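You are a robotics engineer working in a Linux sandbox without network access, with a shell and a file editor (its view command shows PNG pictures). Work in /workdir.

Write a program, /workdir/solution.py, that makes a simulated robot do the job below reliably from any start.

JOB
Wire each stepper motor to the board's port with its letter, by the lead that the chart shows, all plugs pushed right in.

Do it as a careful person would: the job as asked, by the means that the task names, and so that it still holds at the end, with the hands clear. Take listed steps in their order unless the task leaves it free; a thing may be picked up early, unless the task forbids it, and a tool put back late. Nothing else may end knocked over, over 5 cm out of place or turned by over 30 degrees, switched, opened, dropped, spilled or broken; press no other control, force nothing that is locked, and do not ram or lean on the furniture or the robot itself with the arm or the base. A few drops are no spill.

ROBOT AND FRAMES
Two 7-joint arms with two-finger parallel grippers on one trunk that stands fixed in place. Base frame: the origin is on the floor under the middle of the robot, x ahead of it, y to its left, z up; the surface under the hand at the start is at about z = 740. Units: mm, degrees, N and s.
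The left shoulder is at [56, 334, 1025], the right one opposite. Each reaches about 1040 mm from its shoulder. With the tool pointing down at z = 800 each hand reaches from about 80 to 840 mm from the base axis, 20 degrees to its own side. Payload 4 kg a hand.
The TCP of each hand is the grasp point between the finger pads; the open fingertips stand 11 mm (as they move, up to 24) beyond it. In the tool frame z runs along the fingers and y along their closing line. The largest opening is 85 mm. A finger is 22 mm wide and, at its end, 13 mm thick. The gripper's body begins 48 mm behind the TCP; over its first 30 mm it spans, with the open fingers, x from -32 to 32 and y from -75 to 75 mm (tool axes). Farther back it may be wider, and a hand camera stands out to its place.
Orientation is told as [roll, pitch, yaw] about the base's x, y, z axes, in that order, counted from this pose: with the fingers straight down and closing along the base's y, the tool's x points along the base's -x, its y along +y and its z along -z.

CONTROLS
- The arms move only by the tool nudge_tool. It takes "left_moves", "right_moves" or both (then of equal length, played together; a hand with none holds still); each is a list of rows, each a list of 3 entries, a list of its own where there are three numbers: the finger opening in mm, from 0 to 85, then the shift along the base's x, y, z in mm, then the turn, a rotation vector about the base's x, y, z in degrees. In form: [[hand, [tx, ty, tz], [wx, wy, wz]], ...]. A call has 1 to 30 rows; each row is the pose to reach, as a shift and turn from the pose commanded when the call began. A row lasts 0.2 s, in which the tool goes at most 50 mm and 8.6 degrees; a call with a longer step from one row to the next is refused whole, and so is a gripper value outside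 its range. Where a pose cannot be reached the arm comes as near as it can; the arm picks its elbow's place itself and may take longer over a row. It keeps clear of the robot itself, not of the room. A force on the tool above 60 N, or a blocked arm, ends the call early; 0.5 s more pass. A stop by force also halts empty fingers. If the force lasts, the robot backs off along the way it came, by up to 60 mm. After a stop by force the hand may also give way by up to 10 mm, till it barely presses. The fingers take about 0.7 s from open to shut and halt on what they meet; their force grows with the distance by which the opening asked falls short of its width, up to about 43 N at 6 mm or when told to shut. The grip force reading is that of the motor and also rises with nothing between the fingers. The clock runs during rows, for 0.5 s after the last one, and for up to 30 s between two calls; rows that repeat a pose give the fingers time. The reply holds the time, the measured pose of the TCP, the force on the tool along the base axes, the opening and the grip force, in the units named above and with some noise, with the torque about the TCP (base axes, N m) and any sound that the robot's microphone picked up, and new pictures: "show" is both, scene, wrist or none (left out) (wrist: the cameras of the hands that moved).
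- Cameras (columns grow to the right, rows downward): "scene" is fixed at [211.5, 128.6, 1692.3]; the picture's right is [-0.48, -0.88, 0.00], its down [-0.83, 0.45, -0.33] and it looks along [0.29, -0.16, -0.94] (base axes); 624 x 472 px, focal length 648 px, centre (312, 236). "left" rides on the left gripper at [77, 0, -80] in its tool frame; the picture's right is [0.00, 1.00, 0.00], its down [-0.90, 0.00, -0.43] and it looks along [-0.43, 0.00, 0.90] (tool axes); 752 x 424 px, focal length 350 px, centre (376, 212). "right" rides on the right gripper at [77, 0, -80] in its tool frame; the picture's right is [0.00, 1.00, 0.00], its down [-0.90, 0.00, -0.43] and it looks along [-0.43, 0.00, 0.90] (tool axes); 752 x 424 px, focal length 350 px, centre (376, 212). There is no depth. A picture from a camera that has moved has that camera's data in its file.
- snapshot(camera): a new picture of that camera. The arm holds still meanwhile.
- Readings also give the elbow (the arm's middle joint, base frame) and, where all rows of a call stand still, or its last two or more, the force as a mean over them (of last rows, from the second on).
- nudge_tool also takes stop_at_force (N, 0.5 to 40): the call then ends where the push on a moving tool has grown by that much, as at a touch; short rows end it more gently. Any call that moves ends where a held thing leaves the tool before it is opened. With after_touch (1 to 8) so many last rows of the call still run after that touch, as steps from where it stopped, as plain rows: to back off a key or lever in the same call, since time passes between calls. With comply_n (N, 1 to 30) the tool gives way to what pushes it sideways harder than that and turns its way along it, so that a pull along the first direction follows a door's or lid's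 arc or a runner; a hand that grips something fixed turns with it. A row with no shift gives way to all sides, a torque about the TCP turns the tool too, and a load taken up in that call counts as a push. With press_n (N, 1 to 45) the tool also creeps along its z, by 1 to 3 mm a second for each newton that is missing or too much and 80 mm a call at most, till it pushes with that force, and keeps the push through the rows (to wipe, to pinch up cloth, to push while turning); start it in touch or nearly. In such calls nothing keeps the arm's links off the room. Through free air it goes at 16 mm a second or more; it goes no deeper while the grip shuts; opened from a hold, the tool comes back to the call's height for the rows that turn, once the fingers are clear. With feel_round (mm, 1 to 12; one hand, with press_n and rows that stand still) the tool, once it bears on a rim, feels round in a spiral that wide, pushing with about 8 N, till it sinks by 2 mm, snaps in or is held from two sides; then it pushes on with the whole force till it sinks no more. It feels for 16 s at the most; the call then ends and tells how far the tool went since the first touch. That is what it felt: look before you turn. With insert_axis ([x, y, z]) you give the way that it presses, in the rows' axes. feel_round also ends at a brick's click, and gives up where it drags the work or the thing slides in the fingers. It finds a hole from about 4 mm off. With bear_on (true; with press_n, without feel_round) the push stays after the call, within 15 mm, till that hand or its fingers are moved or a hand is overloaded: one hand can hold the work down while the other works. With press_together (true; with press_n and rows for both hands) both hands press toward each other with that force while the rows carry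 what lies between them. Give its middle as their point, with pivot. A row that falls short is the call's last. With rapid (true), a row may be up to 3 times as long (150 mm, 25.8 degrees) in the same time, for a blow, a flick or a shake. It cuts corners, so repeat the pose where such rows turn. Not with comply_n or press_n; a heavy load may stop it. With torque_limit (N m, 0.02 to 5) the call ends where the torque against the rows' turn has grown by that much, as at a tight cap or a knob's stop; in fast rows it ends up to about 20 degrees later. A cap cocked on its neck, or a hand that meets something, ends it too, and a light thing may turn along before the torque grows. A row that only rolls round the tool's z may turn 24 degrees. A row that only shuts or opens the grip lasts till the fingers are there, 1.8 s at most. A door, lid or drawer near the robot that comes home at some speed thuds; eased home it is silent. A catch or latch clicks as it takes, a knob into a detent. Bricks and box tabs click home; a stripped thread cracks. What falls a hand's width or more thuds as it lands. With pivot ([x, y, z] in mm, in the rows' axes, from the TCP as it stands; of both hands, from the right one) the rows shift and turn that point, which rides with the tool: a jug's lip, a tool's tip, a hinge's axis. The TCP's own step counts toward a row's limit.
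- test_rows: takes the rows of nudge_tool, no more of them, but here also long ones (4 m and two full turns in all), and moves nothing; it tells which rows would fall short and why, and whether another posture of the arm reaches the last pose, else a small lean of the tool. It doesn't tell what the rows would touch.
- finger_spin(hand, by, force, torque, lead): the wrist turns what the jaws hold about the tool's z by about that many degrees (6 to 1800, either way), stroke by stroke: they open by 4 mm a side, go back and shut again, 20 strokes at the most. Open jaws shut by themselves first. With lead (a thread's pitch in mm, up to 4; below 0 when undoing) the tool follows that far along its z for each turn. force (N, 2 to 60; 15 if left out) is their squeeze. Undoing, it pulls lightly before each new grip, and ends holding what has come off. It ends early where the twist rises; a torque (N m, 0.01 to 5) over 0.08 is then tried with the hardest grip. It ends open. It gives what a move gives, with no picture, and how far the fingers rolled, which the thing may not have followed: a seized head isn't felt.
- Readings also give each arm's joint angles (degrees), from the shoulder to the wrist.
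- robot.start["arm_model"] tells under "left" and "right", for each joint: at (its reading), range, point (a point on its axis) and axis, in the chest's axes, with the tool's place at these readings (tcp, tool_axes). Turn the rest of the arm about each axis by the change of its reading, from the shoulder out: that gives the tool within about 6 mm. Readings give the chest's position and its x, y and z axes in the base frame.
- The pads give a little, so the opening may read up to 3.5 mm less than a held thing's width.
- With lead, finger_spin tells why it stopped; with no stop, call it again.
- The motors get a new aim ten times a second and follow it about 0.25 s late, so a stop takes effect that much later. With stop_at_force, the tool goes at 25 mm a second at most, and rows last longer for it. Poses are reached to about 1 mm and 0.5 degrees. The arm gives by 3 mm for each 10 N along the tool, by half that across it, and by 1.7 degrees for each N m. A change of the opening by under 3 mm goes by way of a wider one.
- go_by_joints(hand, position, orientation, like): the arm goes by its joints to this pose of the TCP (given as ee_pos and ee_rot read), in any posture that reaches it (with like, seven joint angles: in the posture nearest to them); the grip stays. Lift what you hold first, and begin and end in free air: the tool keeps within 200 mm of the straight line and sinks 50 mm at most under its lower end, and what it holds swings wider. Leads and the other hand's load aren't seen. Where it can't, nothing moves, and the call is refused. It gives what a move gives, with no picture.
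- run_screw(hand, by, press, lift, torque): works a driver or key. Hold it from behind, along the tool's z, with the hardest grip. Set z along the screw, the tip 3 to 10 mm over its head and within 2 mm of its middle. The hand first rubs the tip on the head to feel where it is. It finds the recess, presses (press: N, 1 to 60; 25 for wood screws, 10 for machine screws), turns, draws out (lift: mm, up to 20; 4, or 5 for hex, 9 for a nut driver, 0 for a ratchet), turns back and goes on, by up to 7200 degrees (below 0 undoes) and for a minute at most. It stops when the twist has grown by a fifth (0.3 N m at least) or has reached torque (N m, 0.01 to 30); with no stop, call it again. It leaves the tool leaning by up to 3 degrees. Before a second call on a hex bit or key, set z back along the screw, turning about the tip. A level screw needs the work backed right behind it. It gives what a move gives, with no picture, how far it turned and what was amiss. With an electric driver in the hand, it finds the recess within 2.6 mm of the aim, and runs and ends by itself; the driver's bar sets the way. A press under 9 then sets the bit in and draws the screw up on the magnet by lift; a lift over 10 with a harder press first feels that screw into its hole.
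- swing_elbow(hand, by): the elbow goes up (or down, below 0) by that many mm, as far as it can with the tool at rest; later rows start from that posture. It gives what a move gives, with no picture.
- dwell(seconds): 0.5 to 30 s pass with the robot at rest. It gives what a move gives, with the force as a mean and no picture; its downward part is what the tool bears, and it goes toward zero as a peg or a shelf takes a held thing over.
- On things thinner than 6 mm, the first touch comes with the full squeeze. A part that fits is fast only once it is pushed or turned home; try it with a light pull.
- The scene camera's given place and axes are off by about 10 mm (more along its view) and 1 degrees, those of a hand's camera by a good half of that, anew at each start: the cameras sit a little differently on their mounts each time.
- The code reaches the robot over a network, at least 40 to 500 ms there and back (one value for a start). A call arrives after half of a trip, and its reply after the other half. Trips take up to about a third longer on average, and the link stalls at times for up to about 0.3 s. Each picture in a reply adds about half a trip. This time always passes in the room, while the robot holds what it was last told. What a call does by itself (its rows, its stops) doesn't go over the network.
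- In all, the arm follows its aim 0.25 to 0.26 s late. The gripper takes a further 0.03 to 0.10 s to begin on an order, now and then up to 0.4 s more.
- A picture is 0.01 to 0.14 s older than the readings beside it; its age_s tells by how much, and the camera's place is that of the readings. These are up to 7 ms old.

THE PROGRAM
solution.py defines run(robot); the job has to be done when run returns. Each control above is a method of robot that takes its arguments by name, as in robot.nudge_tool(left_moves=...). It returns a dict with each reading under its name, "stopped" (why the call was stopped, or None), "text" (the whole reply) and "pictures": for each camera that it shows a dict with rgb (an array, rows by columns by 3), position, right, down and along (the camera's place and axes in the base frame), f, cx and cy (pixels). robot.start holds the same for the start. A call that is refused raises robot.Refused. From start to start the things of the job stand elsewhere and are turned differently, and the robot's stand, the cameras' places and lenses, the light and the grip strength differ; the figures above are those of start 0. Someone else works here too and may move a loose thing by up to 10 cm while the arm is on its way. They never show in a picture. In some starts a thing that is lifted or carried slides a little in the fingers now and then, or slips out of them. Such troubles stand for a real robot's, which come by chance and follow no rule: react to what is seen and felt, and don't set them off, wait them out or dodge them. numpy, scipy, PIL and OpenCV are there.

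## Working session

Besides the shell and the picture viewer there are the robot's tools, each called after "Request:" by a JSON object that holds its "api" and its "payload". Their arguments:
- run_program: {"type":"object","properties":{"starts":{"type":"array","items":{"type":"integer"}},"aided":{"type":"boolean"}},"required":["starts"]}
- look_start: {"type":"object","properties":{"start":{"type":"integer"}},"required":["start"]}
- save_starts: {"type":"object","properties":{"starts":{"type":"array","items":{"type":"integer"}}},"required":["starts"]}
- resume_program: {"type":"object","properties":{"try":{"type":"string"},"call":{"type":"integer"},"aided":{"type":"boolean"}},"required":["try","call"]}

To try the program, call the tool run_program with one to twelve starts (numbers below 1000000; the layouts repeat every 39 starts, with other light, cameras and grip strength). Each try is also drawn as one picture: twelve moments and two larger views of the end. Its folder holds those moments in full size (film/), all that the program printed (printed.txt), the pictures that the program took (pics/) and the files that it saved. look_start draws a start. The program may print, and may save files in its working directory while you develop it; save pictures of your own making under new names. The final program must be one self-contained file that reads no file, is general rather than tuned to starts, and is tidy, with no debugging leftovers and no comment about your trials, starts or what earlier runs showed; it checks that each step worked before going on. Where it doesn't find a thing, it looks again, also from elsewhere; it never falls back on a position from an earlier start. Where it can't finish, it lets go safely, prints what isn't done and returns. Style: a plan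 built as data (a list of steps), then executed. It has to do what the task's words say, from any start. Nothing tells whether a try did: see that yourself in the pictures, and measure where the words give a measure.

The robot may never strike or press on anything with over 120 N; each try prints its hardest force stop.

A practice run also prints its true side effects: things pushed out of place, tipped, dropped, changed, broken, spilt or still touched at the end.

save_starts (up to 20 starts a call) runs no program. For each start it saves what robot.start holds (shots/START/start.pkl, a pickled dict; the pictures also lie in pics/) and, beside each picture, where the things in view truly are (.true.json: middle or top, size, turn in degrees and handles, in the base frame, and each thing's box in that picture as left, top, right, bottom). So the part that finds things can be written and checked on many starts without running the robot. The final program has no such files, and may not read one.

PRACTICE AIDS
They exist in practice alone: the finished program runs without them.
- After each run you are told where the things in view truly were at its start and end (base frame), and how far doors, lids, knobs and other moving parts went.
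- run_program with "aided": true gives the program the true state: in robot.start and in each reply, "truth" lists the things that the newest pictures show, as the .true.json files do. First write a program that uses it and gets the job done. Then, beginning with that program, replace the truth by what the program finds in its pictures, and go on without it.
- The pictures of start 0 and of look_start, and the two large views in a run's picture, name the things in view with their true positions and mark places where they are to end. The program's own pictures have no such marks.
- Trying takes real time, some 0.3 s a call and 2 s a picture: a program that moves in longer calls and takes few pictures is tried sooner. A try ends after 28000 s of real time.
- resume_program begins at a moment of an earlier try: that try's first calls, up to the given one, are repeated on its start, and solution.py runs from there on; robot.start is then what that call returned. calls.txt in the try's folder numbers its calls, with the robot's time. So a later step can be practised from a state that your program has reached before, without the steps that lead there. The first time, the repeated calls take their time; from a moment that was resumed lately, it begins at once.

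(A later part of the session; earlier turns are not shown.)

```bash
cd /workdir && cat src/j_plan.py
```

```text
# ---------------------------------------------------------------- the plan

MOST_PLANS = 60
MOST_FAILURES = 8       # at one socket
MOST_MOVES = 6          # of one plug
WORTH_A_MOVE = 2.5      # the trouble that makes it better to lay a plug elsewhere first


@dataclass
class Step:
    action: object
    arguments: tuple = ()


PREPARATION = [Step(park_left_hand), Step(find_rig), Step(measure_rig), Step(read_wiring)]


def open_sockets(job):
    home = {(plug.socket, plug.colour) for plug in job.scene.plugs if plug.is_home}
    return [socket for socket, colour in job.wiring.items() if (socket, colour) not in home]


def loops_of(job, colours):
    """The loops in which these leads hang once wired, as seen from above: middle, half width and depth."""
    ends = [[SOCKET_X[socket] for socket in job.wiring if job.wiring[socket] == colour] for colour in colours]
    return [((a + b) / 2, abs(a - b) / 2, min(140, 208 - abs(a - b) / 2)) for a, b in ends]


def loop_room(places, loops):
    """How much room the fingers have beside the loops' strands when they take a plug at these places."""
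    angles, room = np.linspace(0, np.pi, 81), np.full(places.shape[:-1], 99.0)
    for middle, half, deep in loops:
        line = np.c_[middle + half * np.sign(np.cos(angles)) * abs(np.cos(angles)) ** 0.8, -33 - deep * abs(np.sin(angles)) ** 0.8]
        room = np.minimum(room, (abs(line - places[..., None, :]) - (13, 27)).max(-1).min(-1))
    return room


def hook_trouble(job, socket, places, loops, doubt):
    """How far a plug carried from these places to its socket drags the loops that its cable passes under.

    From inside a loop it stays hooked round the strand that it crosses; from outside it can go round the loop's tip.
    """
    x, y, side, cost = places[..., 0], places[..., 1], np.sign(job.partner(socket) - socket), 0.0
    for middle, half, deep in loops:
        size = ((abs(x - middle) / half) ** 2.5 + (np.maximum(0, -33 - y) / deep) ** 2.5) ** 0.4
        inside = np.interp((1 - 1 / np.maximum(size, 0.1)) * np.hypot(x - middle, y + 33), (-doubt, doubt), (1, 0))
        under = np.interp(y + 33 + deep, (-15, 70), (0, 1))
        before, past = (1 - inside) * under * (side * (middle - x) > 0), side * (SOCKET_X[socket] - middle)
        if past > half:
            cost = cost + inside * (0.5 + (past - half) / 20) + before * (1.0 + (past - half) / 75)
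        else:
            cost = cost + inside * 0.3 + before * (0.5 + max(0, past + half) / 50)
    return cost


def first_end_trouble(job, socket, loops, places):
    """How awkward it is to take a socket's plug from these places, once these loops are wired."""
    covered = np.interp(loop_room(places, loops), (-8, 8), (1, 0)) * np.interp(places[..., 1], (-120, -60), (2, 4))
    return covered + hook_trouble(job, socket, places, loops, 8)


def far_end_trouble(job, socket, loops, loose, places):
    """The same for a plug that is first pulled or pushed from these places, as its lead's other plug goes in."""
    places = sprung_out(places, job.partner(socket))
    x, y = places[..., 0], places[..., 1]
    covered = np.interp(loop_room(places, loops), (-25, 25), (1, 0)) * np.interp(y, (-170, -60), (2, 7))
    return covered + hook_trouble(job, socket, places, loops, 20) + 3.0 * ((x > 305) & (y > -150)) \
        + np.interp(overhang(places), (-30, -10), (0, 8)) + np.interp(nearest(places, loose), (12, 28), (1.0, 0)) \
        + np.interp(y, (-60, -30), (0, 2.5))


def outlook(job, sockets, later):
    """For the plugs of one lead, wired in this order ahead of the `later` colours: the socket, a judge of places, the
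    trouble if the plug is left where it lies, and the trouble if it is laid in a better place now.
    """
    scene, colour = job.scene, job.wiring[sockets[0]]
    loops = loops_of(job, set(COLOURS) - later - {colour})
    loose = lead_points([plug for plug in scene.plugs if plug.colour in later])
    judges = partial(first_end_trouble, job, sockets[0], loops), partial(far_end_trouble, job, sockets[-1], loops, loose)
    for socket, judge in zip(sockets, judges):
        plug = job.plug_for(socket)
        costs = judge(np.array([plug.pose.p[:2]] + [(plug.pose.p[0], y) for y in (-100, -135, -170, -200)]))
        getting_out = first_end_trouble(job, socket, loops_of(job, scene.wired_colours() - {colour}), plug.pose.p[:2]) / 2
        movable = plug.socket is None and job.moves[socket] + job.failures[socket] < 3
        yield socket, judge, costs[0], costs[1:].min() + WORTH_A_MOVE + getting_out if movable else np.inf


def trouble(job, sockets, later):
    """How awkward it will be to wire one lead into these sockets, in this order, ahead of the `later` colours."""
    lies_under = sum((job.wiring[sockets[0]], other) in job.scene.crossings for other in later)
    return 2.0 * lies_under + 0.5 * (sockets[-1] in MOTORS) + sum(min(costs) for _, _, *costs in outlook(job, sockets, later))


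def wiring_order(job, sockets, ready):
    """The sockets, lead by lead, in the order in which wired leads get least in the way of the loose ones."""
    @lru_cache
    def best(colours, first):
        options = []
        for colour in colours:
            later = colours - {colour}
            rest, then = best(later, False) if later else (0.0, ())
            for order in itertools.permutations(s for s in sockets if job.wiring[s] == colour):
                now = 2.0 * (order[0] not in ready) + 5.0 * len(order) + job.failures[order[0]] + job.moves[order[0]] / 2
                options.append((trouble(job, order, later) + first * now + rest, order + then))
        return min(options, default=(0.0, ()))

    trace("order", np.round(best(frozenset(job.wiring[socket] for socket in sockets), True)[0], 1), best(frozenset(job.wiring[socket] for socket in sockets), True)[1], ready)  #DBG
    return list(best(frozenset(job.wiring[socket] for socket in sockets), True)[1])


def freeing_plan(job, socket, judge, most=np.inf):
    """The steps, if there are any, that move a socket's plug to a place that is judged better than `most`."""
    arm, scene, plug = job.arm, job.scene, job.plug_for(socket)
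    ways = [(lay_free, moves_to_free(arm, scene, plug, lambda places: np.where((c := judge(places)) < most, c, np.inf)))]
    if np.isinf(most):
        ways.insert((job.moves[socket] + job.failures[socket]) % 3 // 2, (rake_out, rakes(arm, scene, plug)))
    for action, moves in ways:
        if job.moves[socket] < MOST_MOVES and (options := best_few(moves)):
            return [Step(action, (socket, options)), Step(survey)]
    return []


def staging_plan(job, order):
    """The steps, if any, that lay a plug out of the way of trouble before the leads ahead of it are wired."""
    leads = [(colour, tuple(sockets)) for colour, sockets in itertools.groupby(order, job.wiring.get)]
    for k, (_, sockets) in enumerate(leads):
        for socket, judge, left, moved in outlook(job, sockets, {colour for colour, _ in leads[k + 1:]}):
            trace("NOTE stage", socket, round(left, 1), round(moved, 1)) if left > moved else None  #DBG
            if left > moved and (plan := freeing_plan(job, socket, judge, left - 1)):
                return plan
    return []


def plan_from(job, socket, order):
    """The steps that begin with this socket: a move of its plug if that is called for, or else the wiring."""
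    scene, plug, far_end = job.scene, job.plug_for(socket), job.plug_for(job.partner(socket))
    loops = loops_of(job, scene.wired_colours() - {plug.colour})
    ready = is_ready(job.arm, scene, plug, socket)
    if not ready or job.failures[socket] > 2 * job.moves[socket] + 2:
        if plan := freeing_plan(job, socket, partial(first_end_trouble, job, socket, loops)):
            return plan
    pushed_off = plug.socket is None and far_end.socket is None and overhang(sprung_out(far_end.pose.p[:2], socket)) > -5
    if not ready or (pushed_off and scene.leniency < 2):
        return []
    rest = [(Step(review, (s,)), Step(connect, (s,)), Step(survey)) for s in order if s != socket]
    return [Step(connect, (socket,)), Step(survey), *itertools.chain(*rest)]


def wiring_plan(job):
    """The steps that are left, from the leads as they lie.

    Plugs that lie on their side, against the rig or where loops will fall are moved first.  After that the plan begins
    with the first socket that can be worked on; other cables are pressed on only to finish a lead or as a last resort.
    """
    arm, scene = job.arm, replace(job.scene, leniency=0)
    plugs = {s: job.plug_for(s) for s in open_sockets(job) if job.plug_for(s) and job.failures[s] < MOST_FAILURES}
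    ready = {s for s, plug in plugs.items() if is_ready(arm, scene, plug, s)}
    order = wiring_order(job, list(plugs), ready)
    urgent = [s for s in order if s not in ready and job.moves[s] + job.failures[s] < 2
              and (plugs[s].roll > ON_SIDE or plugs[s].pose.p[1] > -60)
              and not is_ready(arm, scene.without_loose_leads(job.wiring[s]), plugs[s], s)]
    begun = [s for s in order[:1] if job.partner(s) not in plugs]
    for sockets, leniency in ((urgent, 0), (None, 0), (begun, 0), (begun, 1), (order, 0), (order, 1), (order, 2)):
        job.scene = replace(scene, leniency=leniency)
        plans = [staging_plan(job, order)] if sockets is None else (plan_from(job, socket, order) for socket in sockets)
        if plan := next(filter(None, plans), None):
            trace("NOTE lenient", leniency) if leniency else None  #DBG
            return plan
    return []


def review(job, socket):
    """Makes sure that this socket is still the one to go on with, now that the leads have been seen anew."""
    if [(step.action, step.arguments[0]) for step in wiring_plan(job)[:1]] != [(connect, socket)]:
        raise Outdated


def execute(job, plan):
    """Carries out the steps in their order, up to the first that fails; whether all worked."""
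    for step in plan:
        trace("STEP", step.action.__name__, step.arguments[:1])  #DBG
        try:
            step.action(job, *step.arguments)
        except Outdated:
            return False
        except (Setback, job.arm.robot.Refused) as setback:
            print(step.action.__name__, *(f"({job.names[socket]})" for socket in step.arguments[:1]), "failed:", setback)
            trace("SETBACK", setback)  #DBG
            job.failures.update(step.arguments[:1])
            recover(job)
            return False
    return True


def report(job):
    if job.scene is None:
        print("Not done: the wiring could not be carried out and checked.")
    elif open_sockets(job):
        print("Not done:", ", ".join(f"the {job.wiring[socket]} plug in {job.names[socket]}" for socket in open_sockets(job)))
    else:
        print("All eight plugs are right in.")


def run(robot):
    job = Job(Arm(robot))
    if any(execute(job, PREPARATION) for _ in range(3)):
        for _ in range(MOST_PLANS):
            plan = wiring_plan(job) if job.scene else [Step(survey)]
            if not plan:
                break
            execute(job, plan)
        execute(job, [Step(survey)])
        execute(job, [Step(clear_hand)])
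    report(job)
```

```bash
cd /workdir && cat src/h_grasp.py
```

```text
# ---------------------------------------------------------------- choosing grasps and ways

CARRY_Z = 62.0
HOVER = 42.0
STAND_OFF_Y = -34.0
TETHER = 300.0                  # how far a lead's plugs may be taken apart
WRIST_YAWS = (-68, 248)
ON_SIDE = 50.0
PLUG_SIDES = np.array([list(itertools.product(np.arange(-11, 12, 2), (y,), np.arange(-5, 6, 2))) for y in (-7.5, 7.5)])
FREE_AREA = np.array([(-250, -205), (275, -75)])    # corners of where a plug is easy to take
KEEP_OUT = [((327, -135, -9), (700, 30, 22), "bench", ""), ((360, -135, -9), (700, 30, 175), "bench", "")] \
    + [((-700, 118 + 0.6 * z, -9), (700, 500, z + 45), "bench", "") for z in range(0, 270, 45)]


@dataclass
class Scene:
    """The leads as last seen."""
    pictures: list
    plugs: list
    leniency: int = 0           # from 1 on the fingers may press other cables aside, from 2 on doubtful moves will do

    def of(self, colour):
        return [plug for plug in self.plugs if plug.colour == colour]

    def other_end(self, plug):
        return next((other for other in self.of(plug.colour) if other is not plug), None)

    def wired(self):
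        """The plugs of the leads that are in at both ends."""
        return [plug for plug in self.plugs if all(end.socket is not None for end in self.of(plug.colour))]

    def wired_colours(self):
        return {plug.colour for plug in self.wired()}

    def without_loose_leads(self, but):
        return Scene(self.pictures, self.wired() + self.of(but))

    @cached_property
    def crossings(self):
        """The pairs of colours of which the first lead lies under the second."""
        return {(a, b) for a, b in itertools.permutations(COLOURS, 2) if lies_under(self.pictures, self.of(a), self.of(b))}

    @cached_property
    def fixed(self):
        """What the hand must not touch: the rig, the plugs in it, and the bench's space beside and behind it."""
        seated = [block(SOCKET_X[plug.socket], 7.5, -38, 0, 33, 47, "black") for plug in self.plugs if plug.is_home]
        return Model([box[:3] + ("",) for box in rig_boxes()] + KEEP_OUT + seated)

    def around(self, plug, own):
        """Points of all the leads but this plug's half of one, and the given points of that."""
        points = np.r_[lead_points([other for other in self.plugs if other is not plug]), own]
        points[points[:, 2] < 5.0, 2] = CABLE_RADIUS
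        return points


@dataclass
class Grasp:
    plug: Plug
    pose: Pose          # of the TCP as the fingers shut
    opening: float      # on the way down
    cost: float
    along: float = 0.0  # how far behind the plug it takes the cable; 0 for the plug itself
    entry: tuple = (0, 0, 0)    # how far off the fingers go down, to slide in from there and push a cable aside

    @property
    def spot(self):
        return self.pose((0, 0, finger_reach(15)))

    def above(self, height):
        return self.pose.shifted(self.entry).nudged((0, 0, -height, 0, 0, 0))


def pose_over(point, R, opening, floor):
    """The TCP with the tool's axis through the point and the fingertips' lowest corner at `floor`."""
    lowest = 11 * abs(R[2, 0]) + (opening / 2 + 9) * abs(R[2, 1])
    depth = (floor + lowest - point[2]) / R[2, 2]
    return Pose(point + (depth - finger_reach(15)) * R[:, 2], R)


def finger_room(pose, opening, points):
    """How far the points of leads stay outside the space that the fingers pass through."""
    q = pose.local(points)
    q = q[q[:, 2] < finger_reach(15) + CABLE_RADIUS + 0.3]
    beside = abs(q[:, 1]) - opening / 2 - np.interp(finger_reach(15) - q[:, 2], (0, 8), (9, 13))
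    return float(np.maximum(abs(q[:, 0]) - 11, beside).min(initial=50.0)) - CABLE_RADIUS


def hand_clear(scene, poses, opening):
    return not any(scene.fixed.meets(pose(hand_points(opening)), 1.5) for pose in poses)


def workable(arm, scene, grasps):
    """Those of the grasps that are in reach and keep the hand clear of the rig, the best first."""
    for grasp in sorted(grasps, key=lambda g: g.cost):
        if arm.reaches(grasp.pose) and hand_clear(scene, [grasp.pose, grasp.above(0), grasp.above(HOVER)], grasp.opening):
            yield grasp


def pad_bite(pose, plug):
    """The area, in square mm, in which the worse placed pad will lie on the plug's side."""
    ahead = plug.pose.R[:, 0]
    across = unit(np.cross(UP, ahead))
    q = pose.local(Pose(plug.pose.p, np.stack([ahead, across, np.cross(ahead, across)], 1))(PLUG_SIDES))
    return 4.0 * ((abs(q[..., 0]) < 11) & (q[..., 2] < finger_reach(15))).sum(1).min()


def plug_grasps(arm, scene, plug, backs=(3.5, 6.5), leans=(0, 8, 16, 24), turns=(0,)):
    """Grasps across a plug's body whose fingers come down beside the other leads, and whose pads both get a bite."""
    others, grasps = scene.around(plug, densely(plug.cable[7:])), []
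    bodies = np.concatenate([other.body_points() for other in scene.plugs if other is not plug])
    unpressable = np.r_[bodies, others[others[:, 2] > 9]]
    floors = {max(low, plug.pose.p[2] - 6.0) for low in (1.0, 4.8)}
    for about, lean, roll, back, floor, opening in itertools.product(turns, leans, (0, -9, 9), backs, floors, (24, 20)):
        yaw = wrap(plug.yaw + about - 90) + 90
        pose = pose_over(plug.pose((-back, 0, 0)), tool_turn(yaw, lean, roll), opening, floor)
        bite = pad_bite(pose, plug)
        if not plug.score or bite < 50 or not WRIST_YAWS[0] < yaw < WRIST_YAWS[1]:
            continue
        cost = abs(lean - 10) / 12 + abs(roll) / 4 + abs(back - 3.5) / 3 + (24 - opening) / 4 + about / 120 + max(0, 170 - bite) / 40
        for slide in (0, 16, -16, 26, -26, 36, -36) if roll == 0 and opening == 24 and plug.socket is None else (0,):
            entry = slide * unit(plug.pose.R[:, 0] * (1, 1, 0))
            room = finger_room(pose.shifted(entry), opening, others)
            fits = room > 0.5 or (scene.leniency > 0 and finger_room(pose.shifted(entry), opening, unpressable) > 0.5)
            if fits and (not slide or min(finger_room(pose.shifted(k * entry), opening, bodies) for k in (0, 0.5)) > 0.5):
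                grasps.append(Grasp(plug, pose, opening, cost + max(0, 4 - room) + (2 + abs(slide) / 12) * bool(slide), 0.0, entry))
            if room > 4:
                break
    return workable(arm, scene, grasps)


def cable_grasps(arm, scene, plug):
    """Grasps of a plug's half of the cable where it is over the bench, with the fingertips well below it."""
    others, line, grasps = scene.around(plug, plug.body_points()), densely(plug.cable, 2), []
    for k, about, lean, opening in itertools.product(range(1, len(line) - 2, 2), (0, 180), (0, 15, 30), (18, 11)):
        along, yaw = k * TRACE_STEP / 2, wrap(heading(line[k - 1] - line[k + 1]) + about - 90) + 90
        pose = pose_over(line[k], tool_turn(yaw, lean), opening, max(0.0, line[k, 2] - 11))
        room = finger_room(pose, opening, others)
        if line[k, 2] < 24 and overhang(line[k]) < -12 and room > -0.5 and WRIST_YAWS[0] < yaw < WRIST_YAWS[1]:
            cost = 1.5 + lean / 15 + abs(yaw - 90) / 200 + (18 - opening) / 5 + max(0, 5 - room) / 2 + max(0, line[k, 2] - 9) / 6
            grasps.append(Grasp(plug, pose, opening, cost, along))
    return workable(arm, scene, grasps)


def held_pose(plug, grasp_pose):
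    """The plug's pose in the tool frame once the pads have squared it up between them."""
    pose = grasp_pose.inverse() @ plug.pose
    ahead = unit(pose.R[:, 0] * (1, 0, 1))
    across = np.array([0, -np.sign(ahead[0]), 0])
    return Pose(pose.p * (1, 0, 1), np.stack([ahead, across, np.cross(ahead, across)], 1))


def before_socket(socket, grip, y, z=SOCKET_Z):
    """The TCP that holds the plug level and in line with a socket."""
    return flat_pose(SOCKET_X[socket], y, z, 90) @ grip.inverse()


def way_up_and_out(start, point, height=CARRY_Z):
    """Lifts a held point over the other leads and takes it out from the rig."""
    lifted = start.shifted((0, 0, height - point[2]))
    return [lifted, lifted.shifted((0, min(0, -45 - point[1]), 0))]


def spots_round_loops(scene, plug, socket):
    """Where to carry a plug so that its cable slips out from under the wired loops that it has to pass."""
    (x, y, _), end, spots = plug.pose.p, scene.other_end(plug), []
    for pair in map(scene.of, scene.wired_colours() - {plug.colour}):
        ends, loop = np.array([SOCKET_X[p.socket] for p in pair]), lead_points(pair)
        side, tip = np.sign(x - ends.mean()), loop[loop[:, 1].argmin()]
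        if np.all(side * (ends - SOCKET_X[socket]) > 0) and y > tip[1] - 25:
            spot = np.array([tip[0] + 15 * side, max(tip[1] - 38, -215), CARRY_Z])
            if end.socket is not None:
                span = np.sqrt(TETHER ** 2 - (spot[1] - end.pose.p[1]) ** 2)
                spot[0] = np.clip(spot[0], end.pose.p[0] - span, end.pose.p[0] + span)
            spots.append(spot)
    return sorted(spots, key=lambda spot: abs(spot[0] - x))


def way_to_socket(start, grip, socket, spots):
    held = start(grip.p)
    return way_up_and_out(start, held) + [start.shifted(spot - held) for spot in spots] \
        + [before_socket(socket, grip, y, z) for y, z in ((-66, CARRY_Z), (-46, 54), (STAND_OFF_Y, SOCKET_Z))]


def grasps_for_socket(arm, scene, plug, socket):
    """The grasps from which the plug can go straight into the socket, each with the whole way."""
    if plug.roll > 30:
        return
    spots = spots_round_loops(scene, plug, socket)
    for grasp in plug_grasps(arm, scene, plug):
        grip = held_pose(plug, grasp.pose)
        way = [] if plug.socket == socket else way_to_socket(grasp.pose, grip, socket, spots)
        way.append(before_socket(socket, grip, SEATED_Y + 2))
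        if all(arm.reaches(pose) for pose in way) and hand_clear(scene, in_steps(way[0], way[1:-3], 40, 20), 15):
            yield grasp, way


def beyond(points, area=FREE_AREA):
    return np.linalg.norm(points - np.clip(points, *area), axis=-1)


def nearest(spots, points):
    """How far each spot is from the nearest of the points, as seen from above."""
    return np.linalg.norm(spots[..., None, :2] - points[:, :2], axis=-1).min(-1, initial=999.0)


def sprung_out(places, socket):
    """About where a loose plug comes to lie once its lead's other end is in a socket: the cable pulls or pushes it."""
    span = places - (SOCKET_X[socket], -150)
    return places + span * (272 / np.maximum(np.linalg.norm(span, axis=-1, keepdims=True), 1.0) - 1)


def off_limits(points):
    """How far points lie over the bench's edge, on the rig or in the things to its right; below zero clear of these."""
    x, y = points[..., 0], points[..., 1]
    return np.max([overhang(points), np.minimum(x - 335, y + 135), np.minimum(y - 8, 240 - abs(x))], 0)


def stays_on_bench(scene, grasp, shifts):
    """For each shift of a held lead: whether the part that goes with the hand, or is pushed ahead, keeps off the limits."""
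    points, held = lead_points(scene.of(grasp.plug.colour))[::3], grasp.spot[:2]
    points = points[points[:, 2] < 25, :2]
    goes = (np.linalg.norm(points - held, axis=1) < 130) | (shifts @ (points - held).T > 0)
    moved = points + np.where(goes, 1.0, 0.3)[..., None] * shifts[:, None]
    return np.all(off_limits(moved) < np.maximum(off_limits(points) + 1, -25), 1)


def shifts_to_free(scene, plug, grasp, least, judge):
    """Level shifts of the held part of a lead that move its plug by `least` or more, to where it lies free.

    Held near by, the plug goes along with the hand; held from afar, it trails behind it.  `judge` tells how awkward
    places would be for what comes next.  The best few shifts are given, with their costs.
    """
    shifts = np.array(list(itertools.product(np.arange(-160, 161, 20.0), repeat=2)))
    start, held, end = plug.pose.p[:2], grasp.spot[:2], scene.other_end(plug)
    along = grasp.along if grasp.plug is plug else CABLE_LENGTH - grasp.along
    span = start - held - shifts
    slack = np.linalg.norm(start - held) / np.maximum(np.linalg.norm(span, axis=1, keepdims=True), 1.0)
    stiff = np.interp(along, (40, 130), (1, 0))
    places = start + stiff * shifts - (1 - stiff) * span * np.maximum(0, 1 - slack)
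    passed = held + np.linspace(0.1, 1, 10)[:, None, None] * shifts
    costs = min(along, 200) / 40 + np.linalg.norm(shifts, axis=1) / 80 + np.maximum(0, beyond(held + shifts) - 30) / 3
    if end.socket is not None:
        anchor, places = np.array([SOCKET_X[end.socket], -70]), sprung_out(places, end.socket)
        before, after = np.linalg.norm(held - anchor), np.linalg.norm(held + shifts - anchor, axis=1)
        costs += np.maximum(0, after - max(before, CABLE_LENGTH - along - 85)) / 2 + np.maximum(0, min(before, 110) - after) / 4
    elif grasp.plug is plug:
        onward = unit(end.pose.p[:2] - held)
        push = np.maximum(0, shifts @ onward)
        costs += push / 50 + np.maximum(0, beyond(end.pose.p[:2] + push[:, None] * onward) - max(beyond(end.pose.p[:2]), 20)) / 6
    others = lead_points([p for p in scene.plugs if p.colour != plug.colour])[::2]
    costs += beyond(places) / 6 + judge(places) + np.maximum(0, 45 - nearest(places, others)) / 6 \
        + np.maximum(0, 28 - nearest(held + shifts, others)) / 15
    useful = (np.minimum(np.linalg.norm(places - start, axis=1), np.linalg.norm(shifts, axis=1)) >= least) \
        & stays_on_bench(scene, grasp, shifts) & (nearest(passed, lead_points(scene.wired())[::4]).min(0) > 11)
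    return [(costs[k], np.r_[shifts[k], 0]) for k in np.argsort(costs) if useful[k]][:3]


def any_plug_grasps(arm, scene, plug):
    """A few grasps of a loose plug that only have to hold it, however it then sits in the fingers."""
    grasps = plug_grasps(arm, scene, plug, (3.5, 7, -2), (0, 10, 22, 34), (0, 180))
    return list(itertools.islice(grasps, 3 if plug.socket is None else 0))


def shifting_moves(arm, scene, plug, judge):
    """Ways to take a lead by a plug or by its cable and lay it down elsewhere: cost, grasp, way."""
    for holder in scene.of(plug.colour):
        spots = {}
        for grasp in cable_grasps(arm, scene, holder):
            spots.setdefault(grasp.along // 24, grasp)
        for grasp in list(spots.values()) + any_plug_grasps(arm, scene, holder):
            swing = turn((0, 0, np.clip(plug.yaw, -35, 215) - plug.yaw if holder is plug else 0))
            laid = Pose(grasp.spot + swing @ (grasp.pose.p - grasp.spot) + UP, swing @ grasp.pose.R)
            height = CARRY_Z if holder.socket is None else 20.0
            for cost, shift in shifts_to_free(scene, plug, grasp, 25, judge):
                way = [laid.shifted(shift + 0.75 * height * UP), laid.shifted(shift)]
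                yield grasp.cost + cost, grasp, way_up_and_out(grasp.pose, grasp.spot, height) + way


def rolling_moves(arm, scene, plug, judge):
    """Ways to roll a lead that lies on its side over by one of its plugs, far enough to tip the other one too."""
    for holder in [end for end in scene.of(plug.colour) if end.roll > ON_SIDE]:
        for grasp, side in itertools.product(any_plug_grasps(arm, scene, holder), (-1, 1)):
            held, axis = grasp.pose.local(holder.pose.p), side * unit(holder.pose.R[:, 0] * (1, 1, 0))
            for cost, shift in shifts_to_free(scene, holder, grasp, 0, judge if holder is plug else lambda places: 0.0):
                spot = np.r_[holder.pose.p[:2], 75.0] + shift
                way = [Pose(spot - R @ held, R) for R in (turn(angle * axis) @ grasp.pose.R for angle in (0, 74, 60))]
                way.append(way[-1].shifted((1.5 - way[-1](hand_points(grasp.opening))[:, 2].min()) * UP))
                yield grasp.cost + cost - 3 * way[-1].R[1, 2], grasp, way_up_and_out(grasp.pose, grasp.spot) + way


def moves_to_free(arm, scene, plug, judge):
    """Moves after which the plug should be easy to take: grasps, each with its whole way, the best first."""
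    for moves in (rolling_moves, shifting_moves):
        for cost, grasp, way in sorted(moves(arm, scene, plug, judge), key=lambda move: move[0]):
            ends = way + [way[-1].nudged((0, 0, -50, 0, 0, 0))]
            if cost > 14 and scene.leniency < 2:
                break
            if all(arm.reaches(pose) for pose in ends) and hand_clear(scene, in_steps(way[0], ends[1:], 40, 20), grasp.opening):
                grasp.note = round(cost, 2), grasp.plug is plug  #DBG
                yield grasp, way


def rakes(arm, scene, plug):
    """Ways to draw a plug off the rig's plank: the shut fingers go down behind its cable and slide outward."""
    (x, y, _), grasps = plug.pose.p, []
    if plug.socket is not None or not -52 < y < 0 or abs(x) > 265:
        return
    points, line = lead_points(scene.plugs), densely(plug.cable, 2)
    points[:, 2] = np.where(points[:, 2] < 6.0, CABLE_RADIUS, points[:, 2])
    for k, lean, behind in itertools.product(range(3, 30, 2), (12, 20, 30, 40), (7.0, 5.5, 4.0)):
        R, stretch = tool_turn(90, lean), line[k - 3:k + 4]
        pose = Pose(np.array([line[k, 0], stretch[:, 1].max() + behind, 0]) - R @ (11, 0, finger_reach(0)), R)
        room = finger_room(pose, 0, points)
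        if line[k, 2] < 12 and room > -0.5 and np.ptp(stretch[:, 1]) < 14:
            grasps.append(Grasp(plug, pose, 0, abs(k - 7) / 10 + lean / 20 + max(0, 3 - room), k * TRACE_STEP / 2))
    for grasp in workable(arm, scene, grasps):
        way = [grasp.pose.shifted((0, -np.clip(y + 68, 30, 55), 0))]
        if arm.reaches(way[0]) and all(finger_room(pose, 0, lead_points(scene.wired())) > 0 for pose in in_steps(grasp.pose, way, 8)):
            yield grasp, way


def is_ready(arm, scene, plug, socket):
    """Whether the plug can be taken as it lies and go straight into the socket."""
    return any(grasps_for_socket(arm, scene, plug, socket))
```

```bash
cd /workdir && cat src/i_steps.py
```

```text
# ---------------------------------------------------------------- the steps

SEARCH_PLACES = ((450, -330, 1130), (480, -60, 1130), (430, 150, 1130))    # of the TCP, in the base frame
OVERVIEW = ((0, -140, 340), 90, 0)                                         # the camera's place, the yaw and the lean
RIG_VIEWS = (((0, -115, 250), 140, 0), ((-150, -110, 190), 90, 12), ((-50, -105, 250), 35, 0), ((140, -120, 190), 90, 15))
CHART_VIEWS = (((0, -70, 260), 90, 24), ((-70, -50, 270), 90, 22), ((70, -90, 230), 90, 30),
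               ((-130, -70, 220), 90, 22), ((130, -70, 220), 90, 22))
LEAD_VIEWS = (((-120, -205, 340), 90, -3), ((0, -275, 300), 90, 8), ((130, -205, 340), 90, -3))
MORE_LEAD_VIEWS = (((210, -190, 300), 60, 0), ((0, -190, 230), 90, 10), ((-220, -190, 300), 120, 0))
SAFE_Z = 125.0
AIMS = ((0, 0, 0), (0, 0, 0), (1.5, 0, 0), (-1.5, 0, 0), (0, 0, 1.5), (0, 0, -1.5), (0, 0, 0))


@dataclass
class Job:
    arm: Arm
    rig_pictures: list = field(default_factory=list)
    wiring: dict = field(default_factory=dict)      # socket: colour
    names: dict = field(default_factory=dict)       # socket: what it is called
    scene: Scene = None                             # None once anything may have been moved
    grip: Pose = None                               # of what the fingers hold, in the tool frame
    doubted: tuple = (0, 0, 0)                      # where a plug last looked different from close by
    failures: Counter = field(default_factory=Counter)
    moves: Counter = field(default_factory=Counter)

    def partner(self, socket):
        return next(s for s, colour in self.wiring.items() if colour == self.wiring[socket] and s != socket)

    def plug_for(self, socket):
        """The plug that is in a socket or is to go there: a lead's left plug goes into its left socket."""
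        plugs, partner = self.scene.of(self.wiring[socket]), self.partner(socket)
        fitting = [plug for plug in plugs if plug.socket == socket] or [plug for plug in plugs if plug.socket != partner]
        return max(fitting, key=lambda plug: np.sign(socket - partner) * plug.pose((20, 0, 0))[0], default=None)


def park_left_hand(job):
    job.arm.park_other_hand()


def find_rig(job):
    """Finds the rig roughly: in the first pictures, or else by looking over the bench."""
    arm, sight = job.arm, job.arm.sight
    sight.rig, sight.mount = Sight().rig, np.zeros(6)
    first, places = arm.first_pictures, [Pose(sight.rig.local(place), tool_turn(0)) for place in SEARCH_PLACES]
    pictures = [Picture(first.pop(name), sight) for name in ("left", "right") if name in first]
    while True:
        score, rig = spot_rig(pictures, (600, 0), 950, 8.0, np.arange(-180, 0, 3.0)) if pictures else (0, None)
        trace("NOTE rig", round(score, 2))  #DBG
        if score > 0.25:
            sight.rig = sight.rig @ rig
            return
        if not places:
            raise Setback("the rig is not in view")
        pictures.append(arm.look([places.pop(0)], opening=85))


def measure_rig(job):
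    """Fits the rig's pose and the camera's mounting to pictures from several sides."""
    arm, sight = job.arm, job.arm.sight
    overview = arm.viewpoint(*OVERVIEW)
    arm.take_posture(overview)
    pictures = [arm.look([overview], opening=85)]
    sight.rig = sight.rig @ spot_rig(pictures, (0, 0), 330, 3.0, np.arange(-5, 5.1, 1))[1]
    agreements = calibrate(sight, pictures)
    for view in RIG_VIEWS:
        if agreements[-1] < 0.5:
            break
        pictures.append(arm.look([arm.viewpoint(*view)]))
        agreements = calibrate(sight, pictures)
    trace("calibrated", np.round(agreements, 2), sight.rig.p.round(2), round(heading(sight.rig.R[:, 0]), 2), sight.mount.round(2))  #DBG
    if min(agreements) < 0.5:
        raise Setback("the rig's shape does not fit the pictures")
    job.rig_pictures = pictures


def read_wiring(job):
    """Reads the chart and the letters on the motors and ports: which colour goes into which socket."""
    pictures = []
    for view in CHART_VIEWS:
        pictures.append(job.arm.look([job.arm.viewpoint(*view)], opening=85))
        colours, labels = read_chart(pictures), [read(job.rig_pictures + pictures) for read in (read_motors, read_ports)]
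        if colours and all(labels):
            for letter, (kind, sockets) in itertools.product(LETTERS, zip(("motor", "port"), labels)):
                job.wiring[sockets[letter]], job.names[sockets[letter]] = colours[letter], f"{kind} {letter}"
            return
    raise Setback("the chart or a label cannot be read")


def rise(arm, height=SAFE_Z):
    """The way straight up to where the hand passes over everything."""
    return [arm.pose.shifted((0, 0, max(0.0, height - arm.pose.p[2])))]


def survey(job):
    """Sees how the leads lie now, from three places, and from others while a plug is missing or doubtful."""
    arm = job.arm
    if job.scene is not None:
        return
    if not arm.in_posture:
        arm.move(rise(arm, 2 * SAFE_Z))
        arm.take_posture(arm.viewpoint(*OVERVIEW))
    order = 1 if arm.pose.p[0] < 0 else -1
    pictures = [arm.look(rise(arm) + [arm.viewpoint(*view)], opening=85) for view in LEAD_VIEWS[::order]]
    leads = {colour: find_plugs(pictures, colour) for colour in COLOURS}
    for view in MORE_LEAD_VIEWS[::order]:
        doubtful = [colour for colour in COLOURS if min([plug.score for plug in leads[colour]], default=0) < 1.1]
        if doubtful:
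            trace("NOTE doubtful", doubtful)  #DBG
            pictures.append(arm.look([arm.viewpoint(*view)]))
            leads.update({colour: find_plugs(pictures, colour) for colour in doubtful})
    job.scene = Scene(pictures, [plug for plugs in leads.values() for plug in plugs])
    debug_scene(job)  #DBG


def best_few(options):
    return list(itertools.islice(options, 12))


def first_in_reach(job, options, skip=0):
    """The first grasp, with its way, that the arm can follow from here; after failures a later one."""
    for grasp, way in options[skip:] + options[:skip]:
        if job.arm.can_follow([grasp.above(HOVER + 60), grasp.pose] + way):
            return grasp, way
        trace("NOTE out of reach", debug_tool(grasp.pose))  #DBG
    raise Setback("the arm cannot reach the lead")


def look_closer(job, grasp):
    """Hovers over the grasp and sets it right by a close picture; the lead has to lie where it was seen."""
    arm, plug, scene, job.scene = job.arm, grasp.plug, job.scene, None
    picture = arm.look([grasp.above(HOVER + 60), grasp.above(HOVER)], opening=grasp.opening)
    if grasp.along:
        stretch = plug.cable[int(grasp.along / TRACE_STEP):][:4]
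        across = np.arange(-4, 4.1, 0.5)[:, None] * unit(np.cross(UP, stretch[-1] - stretch[0]))
        shown = evidence([picture], [picture.masks[plug.colour]], across[:, None] + densely(stretch), 0.0).mean(1)
        trace("closer cable", plug.colour, shown.round(1))  #DBG
        if shown.max() < 0.3:
            raise Setback(f"the {plug.colour} lead is no longer where it lay")
        grasp.pose = grasp.pose.shifted(np.average(across, 0, shown ** 2))
        return
    level, likeness = search_plug([picture], plug.colour, plug.pose.p[None], 4.0)
    pose, agreements = fit_pose(scene.pictures + [picture], PLUGS[plug.colour], plug.pose, (2, 2, 2, 4, 4, 4))
    trace("closer", plug.colour, round(likeness, 2), np.round(level.gap(plug.pose), 1), np.round(agreements, 2), debug_pose(pose))  #DBG
    if likeness < 0.85 or (agreements[-1] < 0.35 and np.linalg.norm(job.doubted - plug.pose.p) > 8):
        job.doubted = plug.pose.p
        raise Setback(f"the {plug.colour} plug is no longer where it lay")
    if plug.roll < 10 and pose.p[2] < 8.0 and abs(pose.R[2, 0]) < 0.1:
        pose = flat_pose(*pose.p[:2], PLUG_HALF[2], heading(pose.R[:, 0]))
    grasp.pose, plug.pose = grasp.pose.shifted((pose.p - plug.pose.p) * (1, 1, 0)), pose


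def go_down(job, grasp):
    """Looks, then goes down feeling for anything in the way: to the bench for a cable, to the right height for a plug."""
    arm = job.arm
    trace("grasp", grasp.plug.colour, debug_tool(grasp.pose), grasp.opening, grasp.along, round(grasp.cost, 2))  #DBG
    trace("NOTE slide", np.round(grasp.entry)) if np.any(grasp.entry) else None  #DBG
    look_closer(job, grasp)
    arm.go([grasp.above(24)], step=20)
    untouched = arm.move([grasp.above(-1.5 if grasp.along else 0)], step=5, stop_at_force=6)
    if untouched and np.any(grasp.entry):
        untouched = arm.move([grasp.pose], step=5, stop_at_force=6)
    if untouched and not grasp.along and arm.pose.gap(grasp.pose)[0] > 1.2:
        arm.move([grasp.pose], settle=1, stop_at_force=6)
    trace("down", (arm.pose.p - grasp.pose.p).round(1))  #DBG
    if arm.pose.gap(grasp.pose)[0] > 4.5:
        raise Setback("the fingers met something on the way down")


def take(job, grasp, widths):
    """Goes down to a grasp and shuts the fingers on something that wide."""
    arm = job.arm
    go_down(job, grasp)
    arm.move([arm.pose], opening=0, settle=2)
    if not widths[0] < arm.width < widths[1]:
        raise Setback(f"the fingers shut to {arm.width} mm")
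    job.grip = Pose((0, 0, finger_reach(15))) if grasp.along else held_pose(grasp.plug, arm.pose)


def carry(job, way, step=25.0, **options):
    """A move with something in the fingers, which has to stay there."""
    width = job.arm.width
    arrived = job.arm.move(way, step=step, **options)
    if job.arm.width < 0.6 * width - 0.5:
        job.grip = None
        raise Setback("the lead slipped out of the fingers")
    if not arrived or job.arm.pose.gap(way[-1])[0] > 12:
        raise Setback(f"the arm stopped on its way ({job.arm.reading['stopped']})")


def check_grip(job, colour):
    """Fits the held plug in the newest picture, since it may have slid in the fingers; whether that worked."""
    arm = job.arm
    picture = Picture(arm.reading["pictures"]["right"], arm.sight, 15.0, True)
    pose, agreements = fit_pose([picture], HELD_PLUGS[colour], arm.pose @ job.grip, (0.7, 0.05, 0.5, 2, 2, 0.1), 12, True)
    grip = arm.pose.inverse() @ pose
    trace("in hand", debug_pose(job.grip.inverse() @ grip), np.round(agreements, 2), grip.p.round(1))  #DBG
    if agreements[0] > 0.4:
        job.grip = grip
    return agreements[0] > 0.4


def depth(job):
    """How far the held plug has come toward the sockets."""
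    return job.arm.pose(job.grip.p)[1]


def is_in(job):
    return job.arm.heard("snap") or depth(job) > SEATED_Y - 1.5


def press(job, force, **options):
    job.arm.move([job.arm.pose], settle=3, press_n=force, insert_axis=job.arm.sight.rig.R[:, 1].tolist(), **options)


def push(job):
    """Pushes the held plug straight on till it meets something, and harder once its tip is in; whether it went in."""
    arm = job.arm
    arm.sounds.clear()
    trace("lined up", debug_pose(arm.pose @ job.grip))  #DBG
    arm.move([arm.pose.shifted((0, SEATED_Y + 28 - depth(job), 0))], step=3, stop_at_force=22)
    trace("pushed", debug_pose(arm.pose @ job.grip), arm.sounds)  #DBG
    if not is_in(job) and depth(job) > ENTRY_Y + 3:
        press(job, 28)
        trace("pressed", debug_pose(arm.pose @ job.grip), arm.sounds)  #DBG
    return is_in(job)


def insert(job, socket):
    """Lines the held plug up by a picture and pushes it in; after a miss it aims a little off, and at last feels round."""
    arm = job.arm
    for tries, aim in enumerate(AIMS):
        if tries:
            carry(job, [arm.pose.shifted((0, -26 - depth(job), 0)), before_socket(socket, job.grip, STAND_OFF_Y)],
                  step=10, settle=2, show=True)
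        if not check_grip(job, job.wiring[socket]) and tries:
            raise Setback("the plug has turned in the fingers")
        for y in (-28.0, -23.0):
            carry(job, [before_socket(socket, job.grip, y).shifted(aim)], step=10)
        if push(job):
            return
    press(job, 20, feel_round=4)
    trace("felt", debug_pose(arm.pose @ job.grip), arm.sounds)  #DBG
    if not is_in(job):
        raise Setback("the plug did not go in")
    arm.move([before_socket(socket, job.grip, depth(job) + 1)], step=5)


def let_go(job, opening):
    """Opens the fingers a little and draws them off along their length."""
    arm, job.grip = job.arm, None
    arm.move([arm.pose], opening=opening, settle=1)
    arm.move([arm.pose.nudged((0, 0, -50, 0, 0, 0))], step=20)


def rake_out(job, socket, options):
    """Draws a plug that lies too near the rig for the fingers away from it."""
    arm = job.arm
    grasp, way = first_in_reach(job, options, job.failures[socket])
    go_down(job, grasp)
    job.moves[socket] += 1
    if not arm.move([arm.pose.shifted((way[0].p - grasp.pose.p) * (1, 1, 0))], step=5, stop_at_force=12):
        raise Setback("the lead does not come away from the rig")
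    arm.go([arm.pose.shifted((0, 4, 6))] + rise(arm, 100), step=20)


def lay_free(job, socket, options):
    """Moves a plug that cannot be taken as it lies to where it can, flat on the bench."""
    arm = job.arm
    grasp, way = first_in_reach(job, options, job.failures[socket])
    trace("move", debug_tool(way[-1]), grasp.note)  #DBG
    take(job, grasp, (1.0, 9.0) if grasp.along else (11.0, 21.0))
    job.moves[socket] += 1
    carry(job, way[:-1] + [way[-1].shifted(12 * UP)])
    arm.move(way[-1:], step=5, stop_at_force=5)
    let_go(job, max(18, grasp.opening))
    lifted = rise(arm, 100)[0]
    arm.go([lifted, Pose(lifted.p, way[2].R)])


def connect(job, socket):
    """Picks up the socket's plug and pushes it right in."""
    arm, scene, plug = job.arm, job.scene, job.plug_for(socket)
    was_in, spots = plug.socket == socket, spots_round_loops(scene, plug, socket)
    trace("NOTE round", np.round(spots).tolist()) if spots else None  #DBG
    grasp, _ = first_in_reach(job, best_few(grasps_for_socket(arm, scene, plug, socket)))
    take(job, grasp, (13.9, 17.0))
    if not was_in:
        carry(job, way_to_socket(arm.pose, job.grip, socket, spots), settle=2, show=True)
        insert(job, socket)
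    elif not arm.move([before_socket(socket, job.grip, depth(job))], step=5) or not push(job):
        raise Setback("the plug does not go any farther in")
    press(job, 15)
    trace("seated", debug_pose(arm.pose @ job.grip), arm.sounds)  #DBG
    let_go(job, 24)


def recover(job):
    """After a setback: lays down what the fingers hold, away from the rig, and lifts the hand clear."""
    arm = job.arm
    if job.grip is not None:
        _, y, z = arm.pose(job.grip.p)
        out = arm.pose.shifted((0, min(0, -100 - y), 0))
        arm.move([out, out.shifted((0, 0, min(0, 24 - z)))], step=20)
        arm.move([arm.pose.shifted((0, 0, 7.0 - arm.pose(job.grip.p)[2]))], step=5, stop_at_force=4)
    if arm.pose.p[2] < SAFE_Z - 10:
        let_go(job, max(24, arm.opening))


def clear_hand(job):
    arm = job.arm
    arm.go(rise(arm) + [arm.viewpoint(*OVERVIEW)], opening=85)
```

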